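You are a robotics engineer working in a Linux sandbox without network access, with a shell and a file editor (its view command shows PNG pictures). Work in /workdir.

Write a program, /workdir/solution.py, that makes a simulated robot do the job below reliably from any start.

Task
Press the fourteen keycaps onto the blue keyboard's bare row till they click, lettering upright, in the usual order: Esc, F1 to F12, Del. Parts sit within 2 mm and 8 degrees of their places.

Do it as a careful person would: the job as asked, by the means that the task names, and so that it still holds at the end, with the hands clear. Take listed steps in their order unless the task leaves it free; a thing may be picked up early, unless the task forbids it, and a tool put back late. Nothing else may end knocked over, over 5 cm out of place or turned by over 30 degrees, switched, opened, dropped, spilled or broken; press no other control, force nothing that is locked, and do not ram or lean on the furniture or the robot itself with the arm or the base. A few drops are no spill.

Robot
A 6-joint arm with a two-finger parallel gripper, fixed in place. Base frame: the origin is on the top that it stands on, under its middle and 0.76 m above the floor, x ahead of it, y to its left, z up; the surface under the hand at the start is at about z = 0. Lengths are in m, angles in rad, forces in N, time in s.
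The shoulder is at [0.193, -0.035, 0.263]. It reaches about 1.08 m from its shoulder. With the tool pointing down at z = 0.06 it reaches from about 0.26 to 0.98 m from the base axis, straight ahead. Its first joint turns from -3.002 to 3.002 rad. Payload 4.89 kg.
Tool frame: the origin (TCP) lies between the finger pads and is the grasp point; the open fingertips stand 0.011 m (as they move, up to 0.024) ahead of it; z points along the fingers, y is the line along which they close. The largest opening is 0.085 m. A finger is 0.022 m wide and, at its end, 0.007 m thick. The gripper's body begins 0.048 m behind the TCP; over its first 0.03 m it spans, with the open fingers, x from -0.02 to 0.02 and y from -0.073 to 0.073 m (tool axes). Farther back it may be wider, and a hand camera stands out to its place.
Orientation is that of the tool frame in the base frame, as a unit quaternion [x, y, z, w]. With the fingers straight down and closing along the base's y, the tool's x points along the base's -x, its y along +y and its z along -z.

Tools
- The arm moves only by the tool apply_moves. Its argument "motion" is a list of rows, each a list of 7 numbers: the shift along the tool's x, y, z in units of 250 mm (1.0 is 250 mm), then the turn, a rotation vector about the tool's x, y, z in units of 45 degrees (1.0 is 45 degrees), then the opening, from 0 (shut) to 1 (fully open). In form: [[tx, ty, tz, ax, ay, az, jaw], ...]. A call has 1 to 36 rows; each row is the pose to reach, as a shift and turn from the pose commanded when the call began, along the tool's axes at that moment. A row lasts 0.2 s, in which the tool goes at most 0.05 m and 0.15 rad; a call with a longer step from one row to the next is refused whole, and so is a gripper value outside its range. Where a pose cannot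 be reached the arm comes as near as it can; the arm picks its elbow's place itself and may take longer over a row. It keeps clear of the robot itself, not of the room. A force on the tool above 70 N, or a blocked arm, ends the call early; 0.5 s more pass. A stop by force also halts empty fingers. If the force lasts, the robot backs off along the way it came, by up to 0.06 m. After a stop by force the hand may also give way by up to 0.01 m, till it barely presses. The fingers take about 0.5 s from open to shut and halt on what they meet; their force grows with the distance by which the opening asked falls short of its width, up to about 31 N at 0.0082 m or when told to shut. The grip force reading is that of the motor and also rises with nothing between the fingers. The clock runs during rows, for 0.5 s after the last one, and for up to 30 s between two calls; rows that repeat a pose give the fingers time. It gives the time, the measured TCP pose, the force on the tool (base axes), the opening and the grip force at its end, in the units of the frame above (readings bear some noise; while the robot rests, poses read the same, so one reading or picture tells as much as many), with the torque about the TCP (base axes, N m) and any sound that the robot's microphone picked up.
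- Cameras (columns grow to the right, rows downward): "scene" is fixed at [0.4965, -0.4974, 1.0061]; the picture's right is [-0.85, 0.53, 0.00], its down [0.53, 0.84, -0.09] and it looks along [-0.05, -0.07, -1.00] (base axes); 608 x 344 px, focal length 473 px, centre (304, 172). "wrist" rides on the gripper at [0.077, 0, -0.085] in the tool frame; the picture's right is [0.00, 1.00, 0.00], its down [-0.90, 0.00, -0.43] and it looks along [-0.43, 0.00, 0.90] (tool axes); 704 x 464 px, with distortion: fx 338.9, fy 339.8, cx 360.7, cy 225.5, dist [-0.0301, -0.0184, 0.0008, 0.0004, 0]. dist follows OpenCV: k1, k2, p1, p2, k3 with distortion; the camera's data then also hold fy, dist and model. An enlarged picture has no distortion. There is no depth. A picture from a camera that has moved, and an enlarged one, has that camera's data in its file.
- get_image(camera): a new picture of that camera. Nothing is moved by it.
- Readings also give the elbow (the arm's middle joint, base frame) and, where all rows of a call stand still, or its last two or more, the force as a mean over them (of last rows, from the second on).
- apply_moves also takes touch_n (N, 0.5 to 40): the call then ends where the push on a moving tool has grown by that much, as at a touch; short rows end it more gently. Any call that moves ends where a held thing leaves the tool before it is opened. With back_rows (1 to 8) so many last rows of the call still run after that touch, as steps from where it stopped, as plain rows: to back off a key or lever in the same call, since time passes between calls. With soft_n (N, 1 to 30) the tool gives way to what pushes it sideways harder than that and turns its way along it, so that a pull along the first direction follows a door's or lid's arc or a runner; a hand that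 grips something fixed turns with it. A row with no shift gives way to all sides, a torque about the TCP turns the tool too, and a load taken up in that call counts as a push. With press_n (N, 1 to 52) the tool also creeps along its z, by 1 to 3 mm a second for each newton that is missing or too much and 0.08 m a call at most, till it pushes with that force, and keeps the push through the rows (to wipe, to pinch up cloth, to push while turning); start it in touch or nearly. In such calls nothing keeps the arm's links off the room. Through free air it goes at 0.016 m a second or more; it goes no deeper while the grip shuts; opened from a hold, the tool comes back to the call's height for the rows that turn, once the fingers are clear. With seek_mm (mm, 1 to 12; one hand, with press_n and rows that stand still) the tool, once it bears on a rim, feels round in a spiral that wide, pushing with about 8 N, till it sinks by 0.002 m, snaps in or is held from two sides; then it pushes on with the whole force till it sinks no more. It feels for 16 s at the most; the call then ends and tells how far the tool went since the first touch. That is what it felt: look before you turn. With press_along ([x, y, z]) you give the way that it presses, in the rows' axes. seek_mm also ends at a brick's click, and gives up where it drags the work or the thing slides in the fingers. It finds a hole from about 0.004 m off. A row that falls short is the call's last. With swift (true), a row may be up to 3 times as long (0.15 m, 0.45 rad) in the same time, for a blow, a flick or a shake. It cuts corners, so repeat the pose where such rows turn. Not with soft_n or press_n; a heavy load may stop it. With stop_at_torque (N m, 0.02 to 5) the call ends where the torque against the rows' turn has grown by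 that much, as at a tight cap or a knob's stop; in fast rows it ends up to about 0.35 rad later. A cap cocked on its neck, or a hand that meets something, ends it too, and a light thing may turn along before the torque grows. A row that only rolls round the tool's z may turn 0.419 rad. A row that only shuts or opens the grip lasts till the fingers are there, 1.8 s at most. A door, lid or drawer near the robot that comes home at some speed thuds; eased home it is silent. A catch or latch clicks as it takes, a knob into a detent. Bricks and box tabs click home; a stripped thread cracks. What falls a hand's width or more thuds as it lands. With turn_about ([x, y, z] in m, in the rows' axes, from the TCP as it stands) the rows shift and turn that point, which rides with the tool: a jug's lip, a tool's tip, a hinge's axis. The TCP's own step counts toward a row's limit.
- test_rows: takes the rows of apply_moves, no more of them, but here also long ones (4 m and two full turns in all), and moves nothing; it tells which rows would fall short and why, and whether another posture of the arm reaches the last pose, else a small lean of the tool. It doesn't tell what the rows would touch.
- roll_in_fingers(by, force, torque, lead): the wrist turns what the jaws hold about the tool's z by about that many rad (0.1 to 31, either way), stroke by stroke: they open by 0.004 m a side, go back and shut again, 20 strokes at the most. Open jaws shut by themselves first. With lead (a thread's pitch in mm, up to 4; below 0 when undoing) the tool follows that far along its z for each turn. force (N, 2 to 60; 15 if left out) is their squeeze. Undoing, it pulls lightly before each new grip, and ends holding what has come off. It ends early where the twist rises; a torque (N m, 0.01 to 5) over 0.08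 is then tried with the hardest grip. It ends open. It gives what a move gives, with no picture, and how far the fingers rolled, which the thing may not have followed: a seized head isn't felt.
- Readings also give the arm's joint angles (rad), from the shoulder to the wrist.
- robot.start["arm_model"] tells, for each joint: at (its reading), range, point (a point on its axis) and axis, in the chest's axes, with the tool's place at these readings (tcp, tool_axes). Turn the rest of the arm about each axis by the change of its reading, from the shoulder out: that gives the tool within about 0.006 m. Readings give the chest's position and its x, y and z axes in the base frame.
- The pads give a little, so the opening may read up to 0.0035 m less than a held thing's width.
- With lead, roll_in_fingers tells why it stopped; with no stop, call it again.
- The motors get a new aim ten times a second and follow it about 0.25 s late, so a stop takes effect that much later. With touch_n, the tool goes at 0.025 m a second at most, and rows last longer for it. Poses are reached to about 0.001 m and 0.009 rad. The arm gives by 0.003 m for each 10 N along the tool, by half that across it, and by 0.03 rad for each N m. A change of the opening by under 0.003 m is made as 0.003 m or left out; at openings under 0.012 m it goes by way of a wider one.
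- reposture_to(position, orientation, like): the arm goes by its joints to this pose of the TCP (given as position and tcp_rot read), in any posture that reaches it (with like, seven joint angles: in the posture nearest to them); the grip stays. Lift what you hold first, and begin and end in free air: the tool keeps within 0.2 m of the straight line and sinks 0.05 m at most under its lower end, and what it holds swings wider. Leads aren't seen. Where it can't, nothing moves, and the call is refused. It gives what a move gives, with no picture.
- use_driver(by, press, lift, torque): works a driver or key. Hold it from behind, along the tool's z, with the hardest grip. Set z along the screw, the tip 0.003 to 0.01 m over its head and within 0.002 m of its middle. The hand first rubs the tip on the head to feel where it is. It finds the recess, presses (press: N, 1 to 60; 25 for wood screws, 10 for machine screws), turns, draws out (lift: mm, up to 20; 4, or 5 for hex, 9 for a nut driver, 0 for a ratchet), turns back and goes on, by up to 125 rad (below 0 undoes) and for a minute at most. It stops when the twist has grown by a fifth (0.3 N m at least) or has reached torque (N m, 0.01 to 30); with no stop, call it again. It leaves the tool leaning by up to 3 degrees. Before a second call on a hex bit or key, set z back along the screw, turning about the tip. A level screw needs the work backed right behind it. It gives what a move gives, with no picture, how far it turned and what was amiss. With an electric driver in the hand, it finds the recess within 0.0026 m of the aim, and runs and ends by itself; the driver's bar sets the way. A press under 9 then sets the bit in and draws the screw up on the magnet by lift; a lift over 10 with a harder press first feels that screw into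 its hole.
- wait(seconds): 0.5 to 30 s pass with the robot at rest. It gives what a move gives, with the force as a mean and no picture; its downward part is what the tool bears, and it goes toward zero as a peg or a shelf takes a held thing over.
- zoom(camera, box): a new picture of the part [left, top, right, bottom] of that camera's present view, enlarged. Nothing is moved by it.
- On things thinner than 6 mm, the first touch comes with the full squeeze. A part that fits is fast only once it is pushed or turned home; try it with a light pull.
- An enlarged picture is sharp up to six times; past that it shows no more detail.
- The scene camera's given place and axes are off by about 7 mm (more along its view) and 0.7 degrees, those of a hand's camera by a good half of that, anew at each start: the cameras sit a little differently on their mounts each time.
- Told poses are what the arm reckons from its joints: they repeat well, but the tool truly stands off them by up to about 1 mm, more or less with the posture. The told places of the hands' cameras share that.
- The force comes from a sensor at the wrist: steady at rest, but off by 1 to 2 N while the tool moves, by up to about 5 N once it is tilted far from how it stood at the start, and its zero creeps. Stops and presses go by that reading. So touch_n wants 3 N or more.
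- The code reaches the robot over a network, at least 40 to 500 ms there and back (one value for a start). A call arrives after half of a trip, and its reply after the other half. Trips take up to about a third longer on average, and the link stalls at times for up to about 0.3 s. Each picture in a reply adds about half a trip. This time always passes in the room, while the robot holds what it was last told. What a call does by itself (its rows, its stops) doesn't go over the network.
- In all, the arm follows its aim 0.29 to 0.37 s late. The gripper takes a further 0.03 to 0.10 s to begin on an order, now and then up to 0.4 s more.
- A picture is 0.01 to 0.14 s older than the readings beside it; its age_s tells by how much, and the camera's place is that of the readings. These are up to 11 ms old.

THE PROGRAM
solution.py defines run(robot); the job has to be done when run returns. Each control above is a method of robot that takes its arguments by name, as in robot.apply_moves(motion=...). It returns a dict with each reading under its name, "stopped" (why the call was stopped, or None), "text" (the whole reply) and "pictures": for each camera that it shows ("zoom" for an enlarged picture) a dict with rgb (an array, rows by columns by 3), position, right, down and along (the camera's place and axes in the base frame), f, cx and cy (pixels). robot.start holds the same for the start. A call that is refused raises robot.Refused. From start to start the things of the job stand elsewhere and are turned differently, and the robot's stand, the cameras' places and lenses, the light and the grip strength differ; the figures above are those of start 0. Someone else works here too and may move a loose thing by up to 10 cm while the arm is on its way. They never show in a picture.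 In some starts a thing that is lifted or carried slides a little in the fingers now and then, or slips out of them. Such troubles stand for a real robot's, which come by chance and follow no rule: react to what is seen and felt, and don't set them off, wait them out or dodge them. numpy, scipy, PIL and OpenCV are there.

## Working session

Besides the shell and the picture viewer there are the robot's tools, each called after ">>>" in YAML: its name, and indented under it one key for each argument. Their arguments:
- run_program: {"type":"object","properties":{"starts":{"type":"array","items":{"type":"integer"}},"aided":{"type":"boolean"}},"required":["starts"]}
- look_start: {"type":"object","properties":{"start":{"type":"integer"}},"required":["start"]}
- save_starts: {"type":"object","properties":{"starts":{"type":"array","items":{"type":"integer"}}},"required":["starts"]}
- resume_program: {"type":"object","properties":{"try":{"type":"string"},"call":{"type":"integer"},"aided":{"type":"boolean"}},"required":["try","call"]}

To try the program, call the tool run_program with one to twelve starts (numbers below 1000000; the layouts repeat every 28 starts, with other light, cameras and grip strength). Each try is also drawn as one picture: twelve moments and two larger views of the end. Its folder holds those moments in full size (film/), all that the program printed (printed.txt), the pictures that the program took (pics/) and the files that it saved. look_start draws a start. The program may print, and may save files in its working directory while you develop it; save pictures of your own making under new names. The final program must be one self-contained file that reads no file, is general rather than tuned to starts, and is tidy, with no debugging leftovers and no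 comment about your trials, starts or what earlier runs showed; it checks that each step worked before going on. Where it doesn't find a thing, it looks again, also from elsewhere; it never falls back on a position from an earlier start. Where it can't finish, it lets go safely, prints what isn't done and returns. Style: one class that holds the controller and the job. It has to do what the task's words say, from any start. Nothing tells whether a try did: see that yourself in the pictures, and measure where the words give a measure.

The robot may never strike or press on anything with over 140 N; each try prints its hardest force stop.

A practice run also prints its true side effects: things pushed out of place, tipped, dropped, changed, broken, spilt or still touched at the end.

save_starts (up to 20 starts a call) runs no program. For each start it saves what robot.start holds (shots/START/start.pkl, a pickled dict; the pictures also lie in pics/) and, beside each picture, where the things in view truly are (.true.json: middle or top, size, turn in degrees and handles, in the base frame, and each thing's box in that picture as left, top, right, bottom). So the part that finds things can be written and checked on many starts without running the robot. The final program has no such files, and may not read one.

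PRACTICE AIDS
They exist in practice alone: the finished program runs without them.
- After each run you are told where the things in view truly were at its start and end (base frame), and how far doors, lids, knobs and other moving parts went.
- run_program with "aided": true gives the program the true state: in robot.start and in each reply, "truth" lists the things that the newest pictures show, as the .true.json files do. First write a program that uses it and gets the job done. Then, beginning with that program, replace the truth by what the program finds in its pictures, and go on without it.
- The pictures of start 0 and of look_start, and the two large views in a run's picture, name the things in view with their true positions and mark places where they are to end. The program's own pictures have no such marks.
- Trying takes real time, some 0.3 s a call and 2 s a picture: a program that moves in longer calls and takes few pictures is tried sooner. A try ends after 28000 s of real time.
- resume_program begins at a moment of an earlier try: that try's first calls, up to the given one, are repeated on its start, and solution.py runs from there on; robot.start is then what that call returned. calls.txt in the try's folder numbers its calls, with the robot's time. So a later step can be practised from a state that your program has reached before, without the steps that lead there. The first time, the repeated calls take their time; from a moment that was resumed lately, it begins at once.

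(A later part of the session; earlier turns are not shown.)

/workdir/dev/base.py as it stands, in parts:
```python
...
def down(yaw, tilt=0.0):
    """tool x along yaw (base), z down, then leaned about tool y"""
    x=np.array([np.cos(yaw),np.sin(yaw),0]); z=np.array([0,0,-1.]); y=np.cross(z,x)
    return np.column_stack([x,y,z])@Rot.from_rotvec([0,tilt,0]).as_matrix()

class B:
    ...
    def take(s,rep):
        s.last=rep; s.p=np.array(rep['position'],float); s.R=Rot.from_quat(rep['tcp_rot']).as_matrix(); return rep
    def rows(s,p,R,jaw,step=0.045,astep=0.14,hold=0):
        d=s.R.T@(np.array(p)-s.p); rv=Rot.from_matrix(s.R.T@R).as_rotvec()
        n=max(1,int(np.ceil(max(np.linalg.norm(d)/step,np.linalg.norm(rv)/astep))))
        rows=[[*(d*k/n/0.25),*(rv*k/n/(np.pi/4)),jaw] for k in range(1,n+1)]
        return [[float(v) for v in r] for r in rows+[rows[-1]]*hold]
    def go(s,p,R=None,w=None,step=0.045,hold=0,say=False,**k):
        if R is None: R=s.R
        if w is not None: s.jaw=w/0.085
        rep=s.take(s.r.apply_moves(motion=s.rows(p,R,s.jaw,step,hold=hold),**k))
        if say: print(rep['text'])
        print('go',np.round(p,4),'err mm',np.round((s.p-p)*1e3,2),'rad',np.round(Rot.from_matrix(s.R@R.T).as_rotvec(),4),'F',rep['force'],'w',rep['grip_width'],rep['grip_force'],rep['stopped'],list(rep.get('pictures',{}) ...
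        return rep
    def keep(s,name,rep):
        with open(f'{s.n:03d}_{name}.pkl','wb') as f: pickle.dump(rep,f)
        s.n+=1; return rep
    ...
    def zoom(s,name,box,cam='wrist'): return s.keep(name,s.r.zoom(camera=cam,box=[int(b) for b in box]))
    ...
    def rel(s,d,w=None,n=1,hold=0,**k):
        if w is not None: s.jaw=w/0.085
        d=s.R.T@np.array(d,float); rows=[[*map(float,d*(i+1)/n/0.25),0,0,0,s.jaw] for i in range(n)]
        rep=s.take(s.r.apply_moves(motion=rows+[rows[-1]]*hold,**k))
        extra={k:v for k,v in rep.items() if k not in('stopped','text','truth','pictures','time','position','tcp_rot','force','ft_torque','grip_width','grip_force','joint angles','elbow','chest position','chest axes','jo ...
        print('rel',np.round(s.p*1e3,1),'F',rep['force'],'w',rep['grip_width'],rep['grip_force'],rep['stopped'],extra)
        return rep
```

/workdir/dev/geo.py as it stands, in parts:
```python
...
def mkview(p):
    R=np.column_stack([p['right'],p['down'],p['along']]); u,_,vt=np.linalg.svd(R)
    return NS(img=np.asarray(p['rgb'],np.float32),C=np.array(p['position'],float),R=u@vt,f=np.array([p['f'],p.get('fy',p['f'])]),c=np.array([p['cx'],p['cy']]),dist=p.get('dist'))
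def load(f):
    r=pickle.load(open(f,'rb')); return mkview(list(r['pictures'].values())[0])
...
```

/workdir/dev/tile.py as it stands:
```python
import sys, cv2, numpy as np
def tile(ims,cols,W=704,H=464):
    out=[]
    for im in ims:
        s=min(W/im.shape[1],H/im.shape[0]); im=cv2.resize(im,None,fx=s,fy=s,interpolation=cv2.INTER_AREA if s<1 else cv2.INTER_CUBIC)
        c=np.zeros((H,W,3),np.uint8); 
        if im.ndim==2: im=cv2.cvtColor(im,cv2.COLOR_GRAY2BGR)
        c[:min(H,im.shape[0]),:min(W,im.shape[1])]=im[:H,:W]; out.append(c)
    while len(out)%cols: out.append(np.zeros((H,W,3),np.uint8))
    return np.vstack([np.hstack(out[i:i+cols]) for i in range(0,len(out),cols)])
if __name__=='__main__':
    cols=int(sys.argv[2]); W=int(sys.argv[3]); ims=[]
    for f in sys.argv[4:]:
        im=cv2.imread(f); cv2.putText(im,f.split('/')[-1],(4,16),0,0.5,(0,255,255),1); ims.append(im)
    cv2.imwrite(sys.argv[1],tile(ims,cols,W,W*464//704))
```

View /workdir/tmp/a.png

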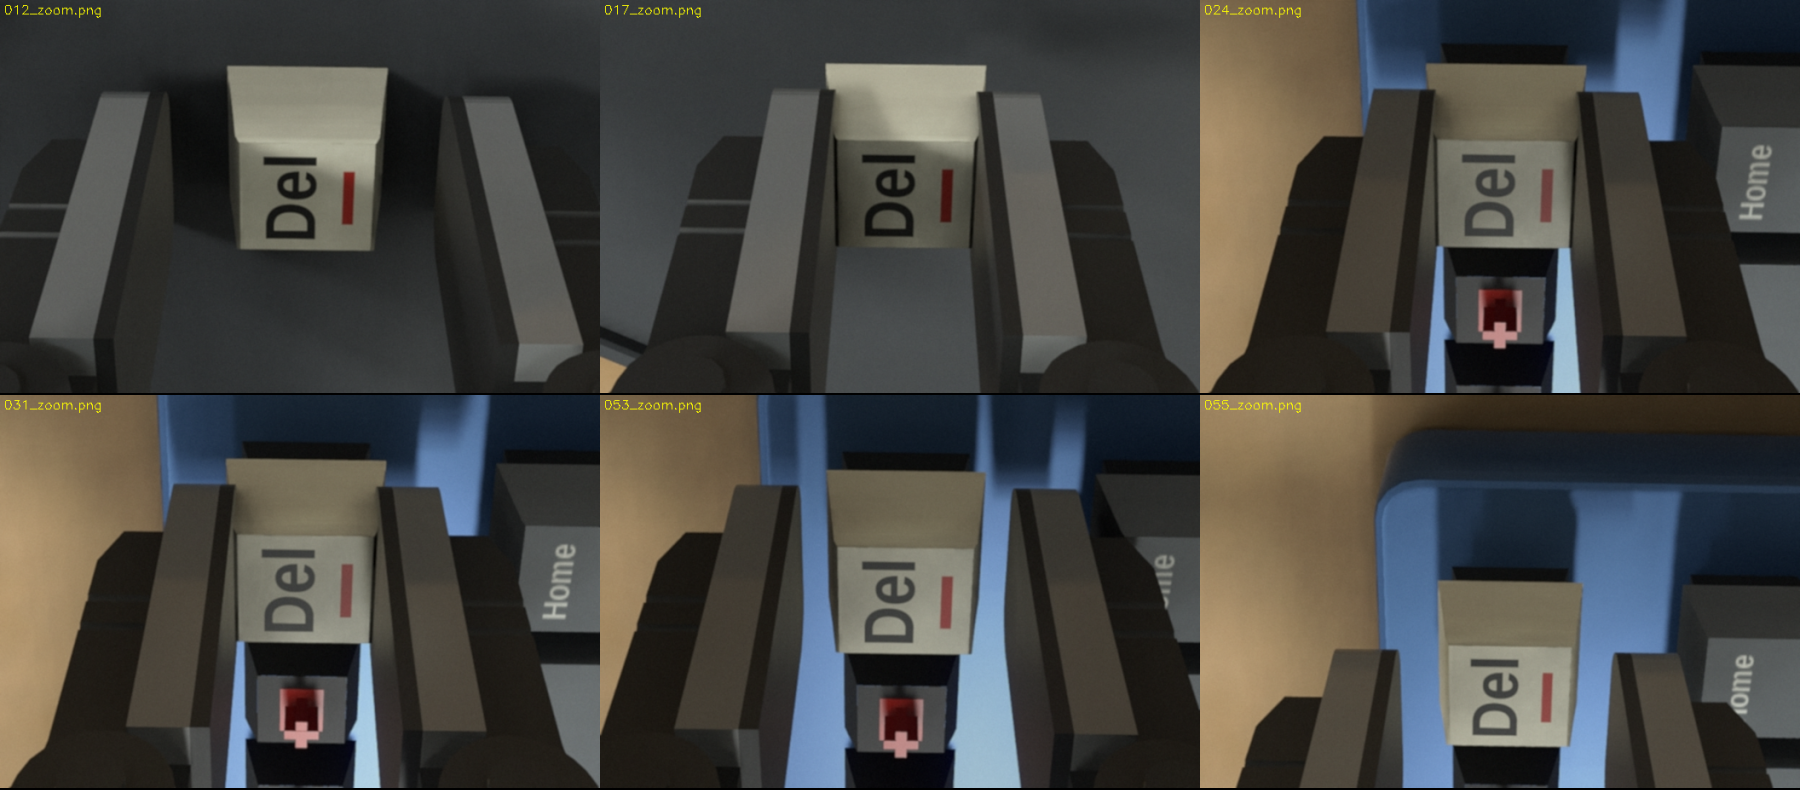

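```bash
cd /workdir; cat > dev/kin0.py <<'E'
def fk(m,q):
    """points of the joints and the tool pose, chest frame"""
    R=np.eye(3); t=np.zeros(3); pts=[]
    for p,a,d in zip(m['point'],m['axis'],np.array(q)-m['at']):
        p=np.array(p); pts.append(R@p+t); Q=Rot.from_rotvec(np.array(a)*d).as_matrix()
        t=t+R@(p-Q@p); R=R@Q
    return np.array(pts),R@m['tcp']+t,R@np.array(m['tool_axes']).T
E
cat dev/base.py dev/kin0.py - > solution.py <<'E'

def run(robot):
    b=B(robot)
    R=down(np.pi)
    b.go([0.5,0.0,0.15],R,w=0.03)
    b.rel([0,0,0],hold=3)
    p0=b.p.copy(); cmd=p0.copy()
    def step(d,hold=1):
        nonlocal cmd
        d=np.array(d)*1e-3; cmd=cmd+d
        row=[*map(float,R.T@d/0.25),0,0,0,b.jaw]
        r=b.take(robot.apply_moves(motion=[row]*(1+hold)))
        print(d*1e3,'err',np.round((b.p-cmd)*1e3,1),np.round(Rot.from_matrix(b.R@R.T).as_rotvec()*1e3),r['joint angles'])
    for d in [[0,0,0],[.3,0,0],[.3,0,0],[.3,0,0],[0,0,0],[-.3,0,0],[-.3,0,0],[-.3,0,0],[0,.3,0],[0,.3,0],[0,.3,0],[0,-.9,0],[0,0,-1],[0,0,-1],[0,0,2],[10,0,0],[0,0,0],[-10,0,0],[0,0,0],[0,10,0],[0,-10,0],[0,0,-10],[0,0,10],[0,0,-10],[0,0,10]]:
        step(d)
    m=robot.start['arm_model']; ch=np.array(robot.start['chest position'])
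    b.go([0.5,0.0,0.3],R)
    q0=np.array(b.last['joint angles']); print(q0, fk(m,q0)[1]+ch)
    for like,P in [([0.0,0.4,0,1.5,q0[4]+3.0,-1.57,0],[0.5,0,0.3]),([0.0,0.4,0,1.5,q0[4]-3.0,-1.57,0],[0.5,0,0.3])]:
        try:
            r=b.take(robot.reposture_to(position=P,orientation=[0,1,0,0],like=like)); print(r['text'][:420]); break
        except robot.Refused as e: print('refused',e)
    for P in ([0.3,0,0.15],[0.275,0,0.1]):
        print(robot.test_rows(motion=b.rows(P,R,0.3))['text'])
E
```

```text
(no output)
```

>>> run_program:
  starts: [13]

```text
start 13: the program ran to its end; ended at 40 s after 31 calls; force stops 0; side effects: none; picture: runs/008_start13/film.png
truly, at the start (base frame, m): blue keyboard middle [0.329, -0.072, 0.017], turned 91.0 degrees; keycap middle [0.605, 0.177, 0.006], turned 167.0 degrees; keycap middle [0.508, 0.051, 0.01], turned 127.0 degrees; keycap middle [0.534, -0.182, 0.01], turned 177.0 degrees; keycap middle [0.609, -0.014, 0.006], turned -41.0 degrees; keycap middle [0.612, 0.094, 0.006], turned 85.0 degrees; keycap middle [0.502, -0.033, 0.006], turned 166.0 degrees; keycap middle [0.616, -0.115, 0.006], turned -146.0 degrees; keycap middle [0.319, -0.303, 0.006], turned -113.0 degrees; keycap middle [0.548, -0.078, 0.01], turned -73.0 degrees; keycap middle [0.612, -0.073, 0.006], turned 81.0 degrees; keycap middle [0.614, -0.188, 0.006], turned 71.0 degrees; keycap middle [0.352, 0.138, 0.006], turned -75.0 degrees; keycap middle [0.361, -0.276, 0.006], turned -19.0 degrees; keycap middle [0.474, 0.21, 0.006], turned 173.0 degrees; cracked phone middle [0.312, 0.325, 0.024], turned 174.0 degrees
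truly, at the end (base frame, m): blue keyboard middle [0.329, -0.072, 0.017], turned 91.0 degrees; keycap middle [0.605, 0.177, 0.006], turned 167.0 degrees; keycap middle [0.508, 0.051, 0.01], turned 127.0 degrees; keycap middle [0.534, -0.182, 0.01], turned 177.0 degrees; keycap middle [0.609, -0.014, 0.006], turned -41.0 degrees; keycap middle [0.612, 0.094, 0.006], turned 85.0 degrees; keycap middle [0.502, -0.033, 0.006], turned 166.0 degrees; keycap middle [0.616, -0.115, 0.006], turned -146.0 degrees; keycap middle [0.319, -0.303, 0.006], turned -113.0 degrees; keycap middle [0.548, -0.078, 0.01], turned -73.0 degrees; keycap middle [0.612, -0.073, 0.006], turned 81.0 degrees; keycap middle [0.614, -0.188, 0.006], turned 71.0 degrees; keycap middle [0.352, 0.138, 0.006], turned -75.0 degrees; keycap middle [0.361, -0.276, 0.006], turned -19.0 degrees; keycap middle [0.474, 0.21, 0.006], turned 173.0 degrees; drying tray middle [0.508, 0.092, 0.004], turned 90.0 degrees
6, 0.0, 2.274, 2.41, 1.571, -0.311]
[-0.3  0.   0. ] err [ 0.   0.3 -0.1] [0. 0. 0.] [-0.311, 0.136, 0.0, 2.274, 2.41, 1.571, -0.311]
[0.  0.3 0. ] err [ 0.   0.  -0.1] [0. 0. 0.] [-0.311, 0.136, 0.0, 2.274, 2.41, 1.571, -0.311]
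[0.  0.3 0. ] err [ 0.  -0.3 -0.1] [0. 0. 0.] [-0.311, 0.136, 0.0, 2.274, 2.41, 1.571, -0.311]
[0.  0.3 0. ] err [ 0.2  0.6 -0.2] [0. 0. 0.] [-0.307, 0.136, 0.0, 2.274, 2.41, 1.571, -0.307]
[ 0.  -0.9  0. ] err [ 0.   0.  -0.4] [0. 0. 0.] [-0.311, 0.136, 0.0, 2.274, 2.41, 1.571, -0.311]
[ 0.  0. -1.] err [0.1 0.  0. ] [0. 0. 0.] [-0.311, 0.138, 0.0, 2.276, 2.414, 1.571, -0.311]
[ 0.  0. -1.] err [ 0.1  0.1 -0.1] [0. 0. 0.] [-0.311, 0.141, 0.0, 2.278, 2.417, 1.571, -0.311]
[0. 0. 2.] err [ 0.   0.  -0.3] [0. 0. 0.] [-0.311, 0.136, 0.0, 2.274, 2.41, 1.571, -0.311]
[10.  0.  0.] err [-0.6  0.4 -0.4] [0. 2. 0.] [-0.302, 0.157, 0.0, 2.25, 2.405, 1.571, -0.304]
[0. 0. 0.] err [-0.6  0.4 -0.3] [0. 0. 0.] [-0.302, 0.157, 0.0, 2.25, 2.405, 1.571, -0.304]
[-10.   0.   0.] err [-0.4  0.  -0.4] [0. 0. 0.] [-0.311, 0.136, 0.0, 2.276, 2.412, 1.571, -0.311]
[0. 0. 0.] err [-0.3  0.  -0.4] [0. 0. 0.] [-0.311, 0.136, 0.0, 2.276, 2.412, 1.571, -0.311]
[ 0. 10.  0.] err [ 0.1  0.1 -0.4] [0. 0. 0.] [-0.286, 0.138, 0.0, 2.274, 2.41, 1.571, -0.288]
[  0. -10.   0.] err [-0.2  0.1 -0.6] [0. 0. 0.] [-0.311, 0.136, 0.0, 2.276, 2.412, 1.571, -0.311]
[  0.   0. -10.] err [-0.3  0.2 -0.3] [0. 2. 0.] [-0.311, 0.159, 0.0, 2.285, 2.443, 1.571, -0.311]
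[ 0.  0. 10.] err [-0.2  0.2 -0.5] [0. 0. 0.] [-0.311, 0.136, 0.0, 2.276, 2.412, 1.571, -0.311]
[  0.   0. -10.] err [-0.3  0.2 -0.7] [0. 2. 0.] [-0.311, 0.161, 0.0, 2.286, 2.443, 1.571, -0.311]
[ 0.  0. 10.] err [-0.3  0.2 -0.2] [0. 0. 0.] [-0.311, 0.136, 0.0, 2.276, 2.41, 1.571, -0.311]
go [0.5 0.  0.3] err mm [-0.4  0.1  0.1] rad [0. 0. 0.] F [0.2, 0.0, 0.0] w 0.0299 0.0 None [] None t 38.0
[-0.309 -0.108  0.     2.054  1.946  1.571 -0.311] [4.99547011e-01 1.62076256e-04 2.99785709e-01]
time: 39.1
position: [0.4998, 0.0, 0.2996]
tcp_rot: [0.0, 1.0, 0.0, 0.0]
force: [0.1, 0.1, -0.2]
ft_torque: [-0.02, 0.01, 0.02]
grip_width: 0.0299
grip_force: 0.0
joint angles: [-0.311, -0.106, 0.0, 2.054, 1.946, 1.571, -0.311]
elbow: [0.019, 0.0208, 0.6859]
chest position: [-0.0002, 0.0001, 0.263]
chest axes: [[1.0, 0.0, 0.0], [0.0, 1.0, 0.0], [0.0, 0.0, 1.0]]
every row is in reach
would fall short: row 7 (row 7: the arm would meet the robot's body; short by 0.044 m and 0.0 rad; another posture of the arm reaches the last pose)
```

```bash
cd /workdir; head -16 $(ls -d runs/* | tail -1)/printed.txt | cut -c1-200
```

```text
go [0.5  0.   0.15] err mm [-0.7 -0.   0.1] rad [0.004 0.002 0.   ] F [-0.2, -0.2, 0.1] w 0.0299 0.1 None [] None t 2.2
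rel [ 5.000e+02 -4.000e-01  1.502e+02] F [-0.2, -0.1, 0.0] w 0.0299 0.1 None {'mean force': [-0.1, -0.06, -0.05]}
[0. 0. 0.] err [0.  0.1 0. ] [0. 0. 0.] [-0.311, 0.136, 0.0, 2.274, 2.41, 1.571, -0.311]
[0.3 0.  0. ] err [-0.3  0.   0. ] [0. 0. 0.] [-0.311, 0.136, 0.0, 2.274, 2.41, 1.571, -0.311]
[0.3 0.  0. ] err [-0.6  0.  -0.1] [0. 0. 0.] [-0.311, 0.136, 0.0, 2.274, 2.41, 1.571, -0.311]
[0.3 0.  0. ] err [-0.1  0.8 -0.1] [0. 0. 0.] [-0.307, 0.138, 0.0, 2.272, 2.41, 1.571, -0.309]
[0. 0. 0.] err [-0.2  0.8 -0.1] [0. 0. 0.] [-0.307, 0.138, 0.0, 2.272, 2.41, 1.571, -0.309]
[-0.3  0.   0. ] err [ 0.1  0.8 -0.1] [0. 0. 0.] [-0.307, 0.138, 0.0, 2.272, 2.41, 1.571, -0.309]
[-0.3  0.   0. ] err [-0.3  0.3 -0.1] [0. 0. 0.] [-0.311, 0.136, 0.0, 2.274, 2.41, 1.571, -0.311]
[-0.3  0.   0. ] err [ 0.   0.3 -0.1] [0. 0. 0.] [-0.311, 0.136, 0.0, 2.274, 2.41, 1.571, -0.311]
[0.  0.3 0. ] err [ 0.   0.  -0.1] [0. 0. 0.] [-0.311, 0.136, 0.0, 2.274, 2.41, 1.571, -0.311]
[0.  0.3 0. ] err [ 0.  -0.3 -0.1] [0. 0. 0.] [-0.311, 0.136, 0.0, 2.274, 2.41, 1.571, -0.311]
[0.  0.3 0. ] err [ 0.2  0.6 -0.2] [0. 0. 0.] [-0.307, 0.136, 0.0, 2.274, 2.41, 1.571, -0.307]
[ 0.  -0.9  0. ] err [ 0.   0.  -0.4] [0. 0. 0.] [-0.311, 0.136, 0.0, 2.274, 2.41, 1.571, -0.311]
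[ 0.  0. -1.] err [0.1 0.  0. ] [0. 0. 0.] [-0.311, 0.138, 0.0, 2.276, 2.414, 1.571, -0.311]
[ 0.  0. -1.] err [ 0.1  0.1 -0.1] [0. 0. 0.] [-0.311, 0.141, 0.0, 2.278, 2.417, 1.571, -0.311]
```

```bash
cd /workdir; cat > dev/desk0.py <<'E'
import sys; sys.path.insert(0,'/workdir/dev')
from geo import *
import json
np.set_printoptions(precision=3,suppress=True,linewidth=150)
def hit(v,px,z):
    d=np.c_[(np.array(px,float)+.5-v.c)/v.f,np.ones(len(px))]@v.R.T; return v.C+d*((z-v.C[2])/d[:,2:])
ims=[]
for s in range(28):
    d=pickle.load(open(f'shots/{s}/start.pkl','rb')); v=mkview(d['pictures']['scene'])
    t=json.load(open(f'shots/{s}/pics/000_scene.true.json'))['things']
    kb=[x for x in t if 'keyboard' in x['name']][0]; z=kb['foot_top_z'][0]
    c=np.array([x['centre'] for x in t if x['name']=='keycap'])
    I=cv2.GaussianBlur(v.img,(0,0),1); r,g,b=I[...,0],I[...,1],I[...,2]
    m=((r>1.13*g)&(r<1.6*g)&(g>1.25*b)&(r>45)).astype(np.uint8); m=cv2.morphologyEx(m,cv2.MORPH_OPEN,np.ones((3,3)))
    n,l,st,_=cv2.connectedComponentsWithStats(m); k=1+st[1:,4].argmax(); yy,xx=np.nonzero(l==k)
    P=hit(v,np.c_[xx,yy],z)[:,:2]; rect=cv2.minAreaRect(P.astype(np.float32)); B=cv2.boxPoints(rect)
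    o=[]
    for i in range(4):
        e=B[(i+1)%4]-B[i]; n_=np.array([e[1],-e[0]])/np.linalg.norm(e); n_*=np.sign(n_@(B[i]-rect[0]))
        o.append((round(np.degrees(np.arctan2(n_[1],n_[0]))),round(float(n_@B[i]),3),round(float((n_@B[i]-c[:,:2]@n_).min()),3)))
    far=np.sort(np.linalg.norm(c[:,:2]-[.06,0],axis=1))[-3:]
    print(s,np.round(rect[1],2),o,far)
    if s==0: print('baseboard',hit(v,[[184,240],[172,320]],-0.76), 'edge',hit(v,[[117,215],[165,20]],z))
    if s==12: print('baseboard',hit(v,[[78,330],[78,342]],-0.76), 'edge',hit(v,[[27,325],[60,10]],z))
E
python3 dev/desk0.py
```

```text
0 [0.63 0.58] [(-135, 0.533, 0.358), (-45, 1.1, 0.05), (45, 0.102, 0.02), (135, -0.523, 0.109)] [0.93  0.98  1.011]
baseboard [[ 0.924 -0.65  -0.76 ]
 [ 1.11  -0.425 -0.76 ]] edge [[ 0.84  -0.709 -0.02 ]
 [ 0.529 -1.028 -0.02 ]]
1 [0.9  0.58] [(-91, 0.75, 0.585), (-1, 1.089, 0.059), (89, 0.15, 0.054), (179, -0.511, 0.074)] [0.925 0.932 0.98 ]
2 [0.58 0.62] [(-135, -0.427, 0.057), (-45, 0.51, 0.296), (45, 1.006, 0.049), (135, 0.108, 0.037)] [0.79  0.849 0.917]
3 [0.87 0.57] [(-135, 0.719, 0.559), (-45, 1.143, 0.133), (45, 0.154, 0.031), (135, -0.568, 0.032)] [0.901 0.905 0.97 ]
4 [0.62 0.57] [(-180, -0.021, 0.225), (-90, 0.35, 0.042), (0, 0.645, 0.01), (90, 0.219, 0.031)] [0.575 0.585 0.611]
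5 [0.53 0.57] [(-135, 0.431, 0.26), (-45, 1.099, 0.037), (45, 0.101, 0.028), (135, -0.526, 0.056)] [1.012 1.022 1.022]
6 [0.6  0.57] [(-90, 0.5, 0.312), (0, 1.086, 0.038), (90, 0.103, 0.034), (180, -0.517, 0.04)] [0.906 0.945 0.988]
7 [0.57 0.87] [(-180, -0.475, 0.061), (-90, 0.711, 0.536), (0, 1.04, 0.032), (90, 0.162, 0.032)] [0.931 0.942 0.948]
8 [0.57 0.7 ] [(-135, -0.519, 0.039), (-45, 0.549, 0.441), (45, 1.092, 0.042), (135, 0.15, 0.031)] [0.824 0.924 1.015]
9 [0.57 0.71] [(-135, -0.536, 0.002), (-45, 0.546, 0.367), (45, 1.106, 0.081), (135, 0.163, 0.034)] [0.878 0.924 0.992]
10 [0.58 0.91] [(-134, -0.421, 0.02), (-44, 0.756, 0.614), (46, 1.001, 0.057), (136, 0.15, 0.024)] [0.842 0.859 0.903]
11 [0.57 0.55] [(-179, -0.575, 0.045), (-89, 0.424, 0.219), (1, 1.146, 0.043), (91, 0.122, 0.013)] [1.037 1.039 1.044]
12 [0.92 0.58] [(-91, 0.716, 0.662), (-1, 1.146, 0.056), (89, 0.202, 0.08), (179, -0.567, 0.077)] [0.979 0.991 1.03 ]
baseboard [[ 1.522  0.099 -0.76 ]
 [ 1.516  0.14  -0.76 ]] edge [[ 1.278  0.134 -0.02 ]
 [ 1.347 -0.7   -0.02 ]]
13 [0.57 0.88] [(-90, 0.343, 0.042), (0, 0.655, 0.038), (90, 0.231, 0.019), (180, 0.221, 0.541)] [0.568 0.573 0.585]
14 [0.57 0.87] [(-135, -0.527, 0.044), (-45, 0.728, 0.588), (45, 1.095, 0.057), (135, 0.14, 0.017)] [0.871 0.983 0.996]
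15 [0.57 0.86] [(-135, -0.571, 0.024), (-45, 0.71, 0.491), (45, 1.137, 0.115), (135, 0.152, 0.023)] [0.962 0.981 0.987]
16 [0.58 0.84] [(-135, -0.421, 0.063), (-45, 0.749, 0.508), (45, 0.997, 0.038), (135, 0.09, 0.054)] [0.878 0.897 0.925]
17 [0.74 0.57] [(-135, 0.585, 0.541), (-45, 1.133, 0.089), (45, 0.154, 0.021), (135, -0.568, 0.021)] [0.851 0.967 1.004]
18 [0.61 0.57] [(-180, -0.038, 0.278), (-90, 0.35, 0.035), (0, 0.647, 0.033), (90, 0.221, 0.031)] [0.566 0.576 0.608]
19 [0.58 0.73] [(-134, -0.527, 0.021), (-44, 0.585, 0.42), (46, 1.102, 0.042), (136, 0.149, 0.037)] [0.962 1.003 1.021]
20 [0.57 0.82] [(-135, -0.413, 0.045), (-45, 0.718, 0.552), (45, 0.982, 0.027), (135, 0.099, 0.033)] [0.724 0.851 0.914]
21 [0.57 0.81] [(-135, -0.472, 0.065), (-45, 0.648, 0.428), (45, 1.04, 0.032), (135, 0.158, 0.041)] [0.901 0.938 0.968]
22 [0.56 0.86] [(-135, -0.51, 0.056), (-45, 0.727, 0.543), (45, 1.073, 0.049), (135, 0.138, 0.05)] [0.907 0.945 0.982]
23 [0.87 0.57] [(-135, 0.693, 0.563), (-45, 1.04, 0.032), (45, 0.174, 0.044), (135, -0.468, 0.06)] [0.955 0.955 0.966]
24 [0.57 0.69] [(-179, -0.52, 0.026), (-89, 0.596, 0.256), (1, 1.094, 0.129), (91, 0.089, 0.012)] [0.838 0.905 0.907]
25 [0.56 0.77] [(-180, -0.501, 0.05), (-90, 0.67, 0.425), (0, 1.062, 0.084), (90, 0.096, 0.019)] [0.818 0.865 0.918]
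26 [0.58 0.77] [(-136, -0.521, 0.075), (-46, 0.599, 0.449), (44, 1.097, 0.053), (134, 0.168, 0.026)] [0.905 0.917 1.003]
27 [0.57 0.66] [(-135, -0.436, 0.042), (-45, 0.513, 0.326), (45, 1.003, 0.044), (135, 0.148, 0.022)] [0.815 0.914 0.923]
```

```bash
cd /workdir; cat dev/base.py - > solution.py <<'E'

def run(robot):
    b=B(robot)
    cap=np.array([0.41015,0.35068,-0.0045]); cy=np.radians(165.05)
    a=np.radians(43.161); u=np.array([np.cos(a),np.sin(a),0]); v=np.array([-np.sin(a),np.cos(a),0])
    stem=np.array([.651294,.292171,.0043])+v*.053-u*6*.01905
    R=down(cy)
    cp,cR=b.p.copy(),b.R.copy()
    def mv(p,R,w=None,hold=1,step=0.045,**k):
        nonlocal cp,cR
        if w is not None: b.jaw=w/0.085
        b.p,b.R=cp,cR; rows=b.rows(p,R,b.jaw,step,hold=hold); cp,cR=np.array(p),R
        return b.take(robot.apply_moves(motion=rows,**k))
    mv(cap+[0,0,0.08],R,w=0.03); mv(cap+[0,0,0.0168],R); mv(cp,R,w=0,hold=3)
    off=R.T@(cap-[0,0,.0116]-b.p); print('cap foot in tool',off*1e3)
    mv(cap+[0,0,0.08],R); R=down(a); mv(stem+[0,0,0.07],R)
    for du,dv,dy,tl in [(0,0,0,0),(1.5,0,0,0),(2.5,0,0,0),(3.5,0,0,0),(0,1.5,0,0),(0,2.5,0,0),(0,0,6,0),(0,0,12,0),(0,0,0,6),(0,0,0,12)]:
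        R=down(a+np.radians(dy),np.radians(tl)); foot=stem+(u*du+v*dv)*1e-3
        mv(foot+[0,0,0.012]-R@off,R)
        out=[]
        for h in np.arange(5.6,-4,-0.8):
            r=mv(foot+[0,0,h*1e-3]-R@off,R,hold=0); e=(b.p+b.R@off-stem)*1e3; F=np.array(r['force'])
            out.append('(%.1f %.1f %.1f|%.0f %.0f %.0f%s)'%(e@u,e@v,e[2],F@u,F@v,F[2],' '+r['heard'] if 'heard' in r else ''))
            if F[2]>6.5 or 'heard' in r: break
        print(du,dv,dy,tl,*out[:1],*out[-5:])
        if 'heard' in r: break
        mv(foot+[0,0,0.012]-R@off,R)
    b.zoom('end',[300,250,420,370])
    mv(cp,R,w=0.024,hold=2); mv(cp+[0,0,.05],R)
E
```

```text
(no output)
```

>>> run_program:
  starts: [2]

```text
start 2: the program ran to its end; ended at 133 s after 108 calls; force stops 0; side effects: none; picture: runs/009_start2/film.png
truly, at the start (base frame, m): blue keyboard middle [0.652, 0.291, -0.003], turned 43.0 degrees; keycap middle [0.361, 0.423, -0.014], turned -100.0 degrees; keycap middle [0.64, 0.536, -0.01], turned -82.0 degrees; keycap middle [0.314, 0.406, -0.014], turned -71.0 degrees; keycap middle [0.595, 0.504, -0.01], turned 28.0 degrees; keycap middle [0.767, 0.47, -0.014], turned 140.0 degrees; keycap middle [0.43, 0.502, -0.014], turned -30.0 degrees; keycap middle [0.657, 0.696, -0.014], turned 164.0 degrees; keycap middle [0.502, 0.593, -0.014], turned 150.0 degrees; keycap middle [0.374, 0.31, -0.01], turned 43.0 degrees; keycap middle [0.382, 0.469, -0.014], turned 68.0 degrees; keycap middle [0.461, 0.567, -0.014], turned 79.0 degrees; keycap middle [0.475, 0.41, -0.01], turned -98.0 degrees; keycap middle [0.561, 0.44, -0.01], turned 63.0 degrees; keycap middle [0.41, 0.351, -0.01], turned 165.0 degrees; drying tray middle [0.429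, 0.35, -0.016], turned -134.0 degrees
truly, at the end (base frame, m): blue keyboard middle [0.652, 0.291, -0.003], turned 43.0 degrees; keycap middle [0.361, 0.423, -0.014], turned -100.0 degrees; keycap middle [0.64, 0.536, -0.01], turned -82.0 degrees; keycap middle [0.314, 0.406, -0.014], turned -71.0 degrees; keycap middle [0.595, 0.504, -0.01], turned 28.0 degrees; keycap middle [0.767, 0.47, -0.014], turned 140.0 degrees; keycap middle [0.43, 0.502, -0.014], turned -30.0 degrees; keycap middle [0.657, 0.696, -0.014], turned 164.0 degrees; keycap middle [0.502, 0.593, -0.014], turned 150.0 degrees; keycap middle [0.374, 0.31, -0.01], turned 43.0 degrees; keycap middle [0.382, 0.469, -0.014], turned 68.0 degrees; keycap middle [0.461, 0.567, -0.014], turned 79.0 degrees; keycap middle [0.475, 0.41, -0.01], turned -98.0 degrees; keycap middle [0.561, 0.44, -0.01], turned 63.0 degrees; keycap middle [0.531, 0.253, 0.011], turned 47.0 degrees; drying tray middle [0.429, 0.35, -0.016], turned -134.0 degrees
cap foot in tool [ 0.33299344 -0.10961463 28.3       ]
0 0 0 0 (0.3 -0.6 5.8|1 -0 0) (-0.1 -0.2 1.7|-1 0 1) (-0.2 -0.2 1.5|-0 0 3) (-0.3 -0.1 1.2|-0 1 2) (-0.4 -0.0 1.2|-3 -0 6) (-0.3 0.0 1.1|-2 1 8)
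1.5 0 0 0 (1.8 -0.1 5.7|1 -0 1) (1.9 -0.4 4.3|1 -0 1) (1.9 -0.4 4.3|1 -0 3) (2.0 -0.5 4.3|-0 0 6) (2.2 -0.6 4.3|1 -0 6) (2.4 -0.6 4.2|-0 0 8)
2.5 0 0 0 (2.7 -0.3 5.5|0 -0 0) (2.8 -0.4 4.7|1 0 0) (2.9 -0.3 4.4|0 0 3) (2.9 -0.4 4.4|-0 1 6) (3.1 -0.5 4.4|0 1 6) (3.2 -0.6 4.4|-0 1 9)
3.5 0 0 0 (3.9 -0.1 5.7|1 -1 0) (3.9 -0.1 5.7|1 -1 0) (3.7 -0.2 4.6|1 -1 1) (3.7 -0.2 4.2|1 -0 3) (3.7 -0.2 4.2|1 0 4) (3.8 -0.3 4.2|0 0 7)
0 1.5 0 0 (0.1 1.0 5.8|1 -0 1) (0.1 0.8 2.6|0 -2 0) (-0.1 0.5 1.8|-2 -2 2) (-0.1 0.5 1.8|-2 -4 3) (-0.1 0.4 1.8|-3 -4 5) (-0.2 0.4 1.6|-3 -3 8)
0 2.5 0 0 (-0.2 2.8 5.6|1 -0 0) (-0.1 1.3 2.7|-0 -3 1) (0.0 1.1 2.3|-1 -4 3) (-0.0 1.0 2.1|-1 -4 3) (-0.2 0.9 2.0|-2 -4 6) (-0.3 0.8 1.8|-3 -3 8)
0 0 6 0 (0.2 -0.0 5.8|1 0 1) (0.1 0.2 3.5|1 0 1) (0.1 0.3 2.8|1 1 2) (0.2 0.3 2.4|-0 3 3) (0.1 0.5 2.3|-1 3 4) (-0.1 0.7 2.1|-1 3 7)
0 0 12 0 (0.3 -0.3 5.7|0 0 1) (0.2 -0.1 3.6|0 -0 1) (-0.1 0.3 3.0|-1 2 1) (-0.1 0.5 2.7|-0 2 2) (-0.3 0.6 2.5|-1 3 4) (-0.1 0.6 2.2|-2 4 7)
0 0 0 6 (0.1 -0.1 6.1|1 -1 1) (0.3 0.2 2.4|0 1 2) (0.3 0.2 2.4|0 1 1) (0.3 0.3 2.2|0 0 3) (0.1 0.6 1.5|-0 1 5) (0.1 0.6 1.4|-1 3 7)
0 0 0 12 (-0.0 -0.5 5.6|1 0 1) (0.1 0.2 3.9|2 2 -0) (0.2 0.4 2.9|3 2 2) (0.2 0.4 2.9|3 3 2) (0.1 0.5 2.6|3 3 4) (0.3 0.4 1.8|2 4 7)
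```

```bash
cd /workdir; cat >> dev/kin0.py <<'E'
def ik(p,R):
    W=np.array(p)-0.2421*R[:,2]-[0.06,0,0.263]; rho=np.hypot(*W[:2])
    if rho<0.14: return None
    q0=np.arctan2(W[1],W[0])-np.arcsin(0.134/rho); e=np.array([np.cos(q0),np.sin(q0),0]); l=np.array([-e[1],e[0],0])
    a=np.cross(R[:,2],l); a/=np.linalg.norm(a); P=W-0.1*a; r,h=P@e,P[2]
    c=(r*r+h*h-.425**2-.3922**2)/(2*.425*.3922)
    if abs(c)>1: return None
    q3=np.arccos(c); q1=np.arctan2(r,h)-np.arctan2(.3922*np.sin(q3),.425+.3922*c)
    return np.array([q0,q1,0,q3,q1+q3-np.arctan2(-a[2],a@e),np.arctan2(R[:,2]@np.cross(l,a),R[:,2]@l),np.arctan2(R[:,2]@np.cross(-a,R[:,0]),-a@R[:,0])]),r,h
E
cat dev/base.py dev/kin0.py - > solution.py <<'E'

def run(robot):
    b=B(robot)
    sc=robot.start['pictures']['scene']
    def px(P):
        d=np.array(P)-sc['position']; return np.array([d@sc['right'],d@sc['down']])/(d@sc['along'])*sc['f']+[sc['cx'],sc['cy']]
    R=down(np.pi); b.go([0.5,0.0,0.25],R,w=0.026)
    print(b.last['joint angles'],np.round(ik(b.p,b.R)[0],3))
    for yaw,tilt,roll in[(0.0,1.45,0),(0.0,1.45,1.57)]:
        R=down(np.pi-0.0,-tilt)@Rot.from_rotvec([0,0,roll]).as_matrix()
        b.go([0.68,-0.05,0.35],R,hold=2); print(b.last['joint angles'],np.round(ik(b.p,b.R)[0],3))
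        c=px(b.p-R[:,2]*0.11); b.keep('mv',b.last); b.zoom('hand',[c[0]-110,c[1]-110,c[0]+110,c[1]+110],'scene')
        c=px(b.p-R[:,2]*0.01); b.zoom('fing',[c[0]-50,c[1]-30,c[0]+50,c[1]+30],'scene')
    b.go([0.45,0.0,0.2],down(np.pi))
    rng=np.random.default_rng(0); out=[]
    while len(out)<150:
        yaw=rng.choice([np.pi/2,-np.pi/2]); tilt=rng.uniform(-0.3,0.85)
        R=down(yaw,tilt); tip=np.array([rng.uniform(0.265,0.3),rng.uniform(-0.22,0.13),0.03+rng.choice([0,0.03])]); p=tip-0.024*R[:,2]
        s=ik(p,R)
        if s is None or not 0.125<np.hypot(s[1],max(0,s[2]))<0.2: continue
        rows=b.rows(p+[0.15,0,0.0],R,0.3)+[b.rows(p+[0.15*(1-k/4),0,0],R,0.3)[-1] for k in range(1,5)]
        t=robot.test_rows(motion=rows)['text']; out.append((p,R,yaw,tilt,s,t))
    b.keep('probe',out)
E
```

```text
(no output)
```

>>> run_program:
  starts: [13]

```text
start 13: the program crashed; ended at 6 s after 3 calls; force stops 0; side effects: none; picture: runs/010_start13/film.png
truly, at the start (base frame, m): blue keyboard middle [0.329, -0.072, 0.017], turned 91.0 degrees; keycap middle [0.605, 0.177, 0.006], turned 167.0 degrees; keycap middle [0.508, 0.051, 0.01], turned 127.0 degrees; keycap middle [0.534, -0.182, 0.01], turned 177.0 degrees; keycap middle [0.609, -0.014, 0.006], turned -41.0 degrees; keycap middle [0.612, 0.094, 0.006], turned 85.0 degrees; keycap middle [0.502, -0.033, 0.006], turned 166.0 degrees; keycap middle [0.616, -0.115, 0.006], turned -146.0 degrees; keycap middle [0.319, -0.303, 0.006], turned -113.0 degrees; keycap middle [0.548, -0.078, 0.01], turned -73.0 degrees; keycap middle [0.612, -0.073, 0.006], turned 81.0 degrees; keycap middle [0.614, -0.188, 0.006], turned 71.0 degrees; keycap middle [0.352, 0.138, 0.006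], turned -75.0 degrees; keycap middle [0.361, -0.276, 0.006], turned -19.0 degrees; keycap middle [0.474, 0.21, 0.006], turned 173.0 degrees; cracked phone middle [0.312, 0.325, 0.024], turned 174.0 degrees
truly, at the end (base frame, m): blue keyboard middle [0.329, -0.072, 0.017], turned 91.0 degrees; keycap middle [0.605, 0.177, 0.006], turned 167.0 degrees; keycap middle [0.534, -0.182, 0.01], turned 177.0 degrees; keycap middle [0.612, 0.094, 0.006], turned 85.0 degrees; keycap middle [0.616, -0.115, 0.006], turned -146.0 degrees; keycap middle [0.319, -0.303, 0.006], turned -113.0 degrees; keycap middle [0.548, -0.078, 0.01], turned -73.0 degrees; keycap middle [0.612, -0.073, 0.006], turned 81.0 degrees; keycap middle [0.614, -0.188, 0.006], turned 71.0 degrees; keycap middle [0.352, 0.138, 0.006], turned -75.0 degrees; keycap middle [0.361, -0.276, 0.006], turned -19.0 degrees; keycap middle [0.474, 0.21, 0.006], turned 173.0 degrees; drying tray middle [0.508, -0.152, 0.004], turned 90.0 degrees; drying tray middle [0.508, 0.092, 0.004], turned 90.0 degrees
go [0.5  0.   0.25] err mm [ 0.2 -0.8 -0.1] rad [ 0.004 -0.     0.   ] F [0.1, 0.1, -0.3] w 0.026 0.1 None [] None t 2.0
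[-0.312, -0.047, 0.0, 2.14, 2.091, 1.567, -0.314] [-0.313 -0.049  0.     2.141  2.091  1.567 -0.313]
go [ 0.68 -0.05  0.35] err mm [-0.3  1.2  0.5] rad [-0.0043  0.0065 -0.0012] F [-1.0, 2.3, -1.2] w 0.026 0.1 None [] None t 5.5
[-0.483, 0.466, 0.0, 2.274, 4.168, 1.093, -0.07] [-0.485  0.464  0.     2.274  4.166  1.092 -0.071]
Traceback (most recent call last):
  File "solution.py", line 72, in run
    c=px(b.p-R[:,2]*0.11); b.keep('mv',b.last); b.zoom('hand',[c[0]-110,c[1]-110,c[0]+110,c[1]+110],'scene')
                                                ~~~~~~^^^^^^^^^^^^^^^^^^^^^^^^^^^^^^^^^^^^^^^^^^^^^^^^^^^^^^
  File "solution.py", line 31, in zoom
    def zoom(s,name,box,cam='wrist'): return s.keep(name,s.r.zoom(camera=cam,box=[int(b) for b in box]))
                                                         ~~~~~~~~^^^^^^^^^^^^^^^^^^^^^^^^^^^^^^^^^^^^^^
Refused: 363 is not a number from 0 to 344
```

```bash
cd /workdir; D=$(ls -d runs/* | tail -1); python3 - <<E
import pickle,glob,numpy as np,re
o=pickle.load(open(glob.glob('$D/*probe.pkl')[0],'rb'))
o.sort(key=lambda x:np.hypot(x[4][1],max(0,x[4][2])))
for p,R,yaw,tilt,(q,r,h),t in o:
    if 'every' in t: print('ok%.0f'%(1e3*np.hypot(r,max(0,h))),end=' ')
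    elif np.hypot(r,max(0,h))>0.15: print('\nNO r%.0f h%.0f'%(r*1e3,h*1e3),np.round(q,2),round(yaw,1),round(tilt,2),re.sub(r'.*?\(','',t)[:75])
    else: print('no%.0f'%(1e3*np.hypot(r,max(0,h))),end=' ')
E
cd $D/pics; python3 /workdir/dev/tile.py /workdir/tmp/a.png 2 704 *zoom.png
```

```text
Traceback (most recent call last):
  File "<stdin>", line 2, in <module>
IndexError: list index out of range
[ WARN:0@0.010] global loadsave.cpp:275 findDecoder imread_('*zoom.png'): can't open/read file: check file path/integrity
Traceback (most recent call last):
  File "/workdir/dev/tile.py", line 15, in <module>
    cv2.imwrite(sys.argv[1],tile(ims,cols,W,W*464//704))
                            ~~~~^^^^^^^^^^^^^^^^^^^^^^^
  File "/workdir/dev/tile.py", line 5, in tile
    s=min(W/im.shape[1],H/im.shape[0]); im=cv2.resize(im,None,fx=s,fy=s,interpolation=cv2.INTER_AREA if s<1 else cv2.INTER_CUBIC)
            ^^^^^^^^
AttributeError: 'NoneType' object has no attribute 'shape'
```

View /workdir/tmp/a.png

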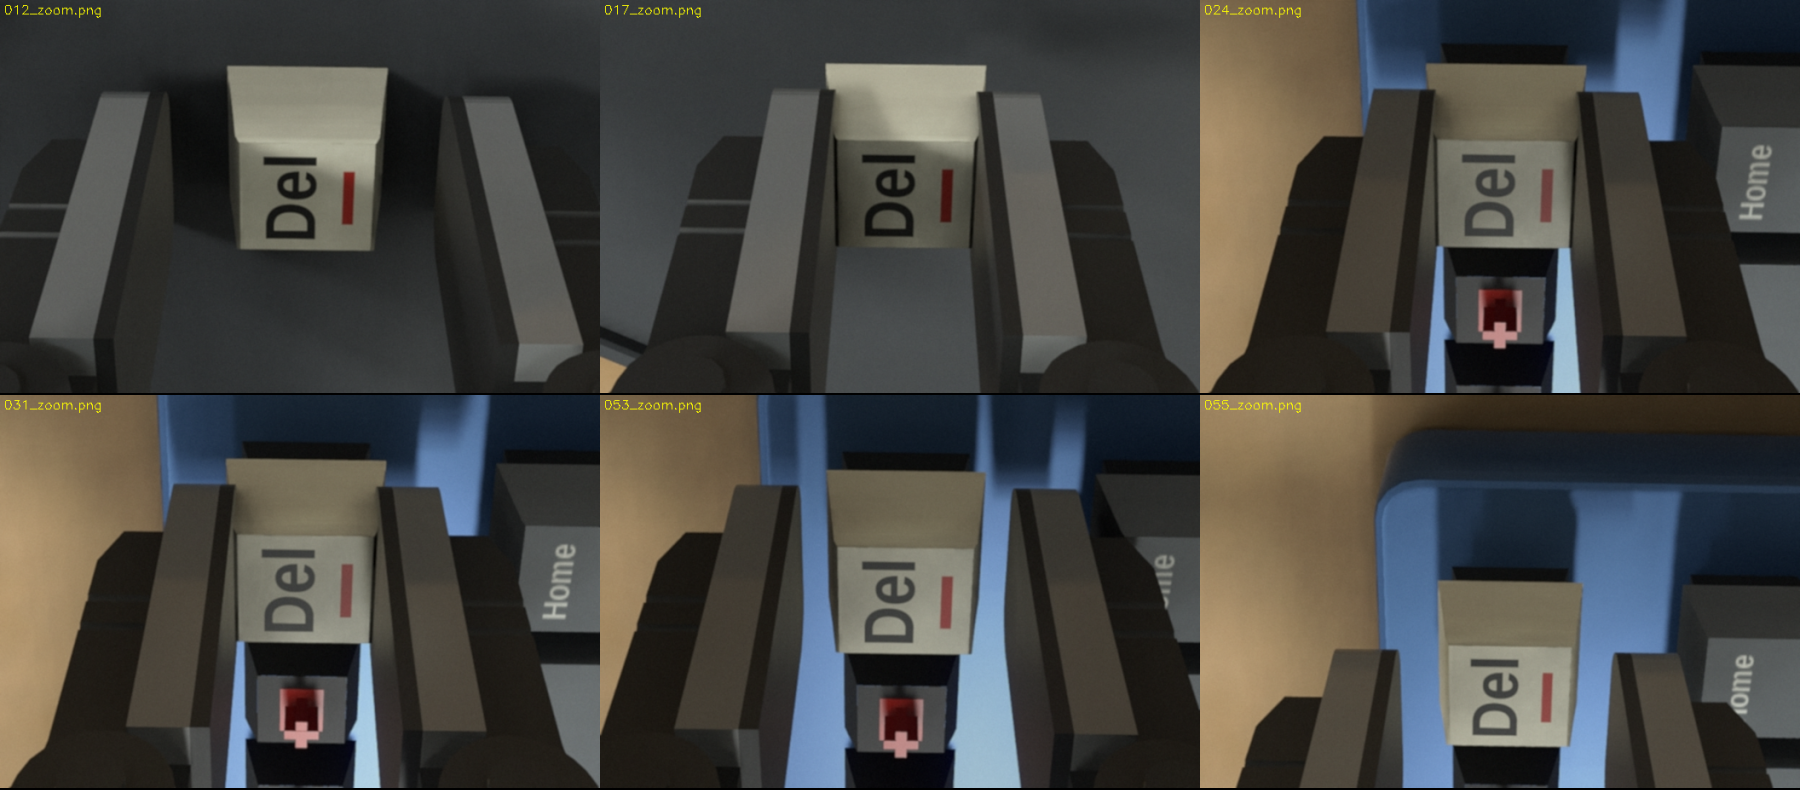

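```bash
cd /workdir; python3 - <<'E'
for f in('solution.py','dev/base.py'):
    s=open(f).read()
    s=s.replace("box=[int(b) for b in box]","box=[int(np.clip(b,0,m)) for b,m in zip(box,[704,464]*2 if cam=='wrist' else [608,344]*2)]")
    s=s.replace("b.go([0.68,-0.05,0.35],R,hold=2)","b.go([0.58,-0.12,0.35],R,hold=2)")
    open(f,'w').write(s)
E
cat > dev/last.sh <<'E'
ls -d /workdir/runs/* | tail -${1:-1} | head -1
E
```

```text
(no output)
```

>>> run_program:
  starts: [13]

```text
start 13: the program ran to its end; ended at 56 s after 158 calls; force stops 0; side effects: none; picture: runs/011_start13/film.png
truly, at the start (base frame, m): blue keyboard middle [0.329, -0.072, 0.017], turned 91.0 degrees; keycap middle [0.605, 0.177, 0.006], turned 167.0 degrees; keycap middle [0.508, 0.051, 0.01], turned 127.0 degrees; keycap middle [0.534, -0.182, 0.01], turned 177.0 degrees; keycap middle [0.609, -0.014, 0.006], turned -41.0 degrees; keycap middle [0.612, 0.094, 0.006], turned 85.0 degrees; keycap middle [0.502, -0.033, 0.006], turned 166.0 degrees; keycap middle [0.616, -0.115, 0.006], turned -146.0 degrees; keycap middle [0.319, -0.303, 0.006], turned -113.0 degrees; keycap middle [0.548, -0.078, 0.01], turned -73.0 degrees; keycap middle [0.612, -0.073, 0.006], turned 81.0 degrees; keycap middle [0.614, -0.188, 0.006], turned 71.0 degrees; keycap middle [0.352, 0.138, 0.006], turned -75.0 degrees; keycap middle [0.361, -0.276, 0.006], turned -19.0 degrees; keycap middle [0.474, 0.21, 0.006], turned 173.0 degrees; cracked phone middle [0.312, 0.325, 0.024], turned 174.0 degrees
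truly, at the end (base frame, m): blue keyboard middle [0.329, -0.072, 0.017], turned 91.0 degrees; keycap middle [0.605, 0.177, 0.006], turned 167.0 degrees; keycap middle [0.508, 0.051, 0.01], turned 127.0 degrees; keycap middle [0.534, -0.182, 0.01], turned 177.0 degrees; keycap middle [0.609, -0.014, 0.006], turned -41.0 degrees; keycap middle [0.612, 0.094, 0.006], turned 85.0 degrees; keycap middle [0.502, -0.033, 0.006], turned 166.0 degrees; keycap middle [0.616, -0.115, 0.006], turned -146.0 degrees; keycap middle [0.319, -0.303, 0.006], turned -113.0 degrees; keycap middle [0.548, -0.078, 0.01], turned -73.0 degrees; keycap middle [0.612, -0.073, 0.006], turned 81.0 degrees; keycap middle [0.614, -0.188, 0.006], turned 71.0 degrees; keycap middle [0.352, 0.138, 0.006], turned -75.0 degrees; keycap middle [0.361, -0.276, 0.006], turned -19.0 degrees; keycap middle [0.474, 0.21, 0.006], turned 173.0 degrees; drying tray middle [0.508, 0.092, 0.004], turned 90.0 degrees
go [0.5  0.   0.25] err mm [-0.4 -0.4  0.7] rad [ 0.004 -0.     0.   ] F [0.0, 0.0, -0.1] w 0.026 0.1 None [] None t 2.0
[-0.312, -0.051, 0.0, 2.142, 2.089, 1.567, -0.314] [-0.313 -0.052  0.     2.141  2.089  1.567 -0.313]
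go [ 0.58 -0.12  0.35] err mm [0.2 0.5 0.1] rad [0.     0.0024 0.    ] F [-0.9, 2.5, -1.3] w 0.026 0.1 None [] None t 5.5
[-0.859, 0.365, 0.0, 2.512, 4.257, 0.721, -0.143] [-0.859  0.365  0.     2.511  4.259  0.72  -0.142]
go [ 0.58 -0.12  0.35] err mm [ 0.2  0.4 -0.4] rad [-0.0052 -0.0027  0.0003] F [-0.7, 2.2, -1.7] w 0.026 0.1 None [] None t 10.0
[-0.86, 0.374, 0.0, 2.51, 4.273, 0.717, 1.428] [-0.86   0.373  0.     2.51   4.273  0.719  1.429]
go [0.45 0.   0.2 ] err mm [ 0.2 -0.2  0.9] rad [0.    0.004 0.   ] F [0.6, 0.1, 0.1] w 0.026 0.1 None [] None t 14.7
```

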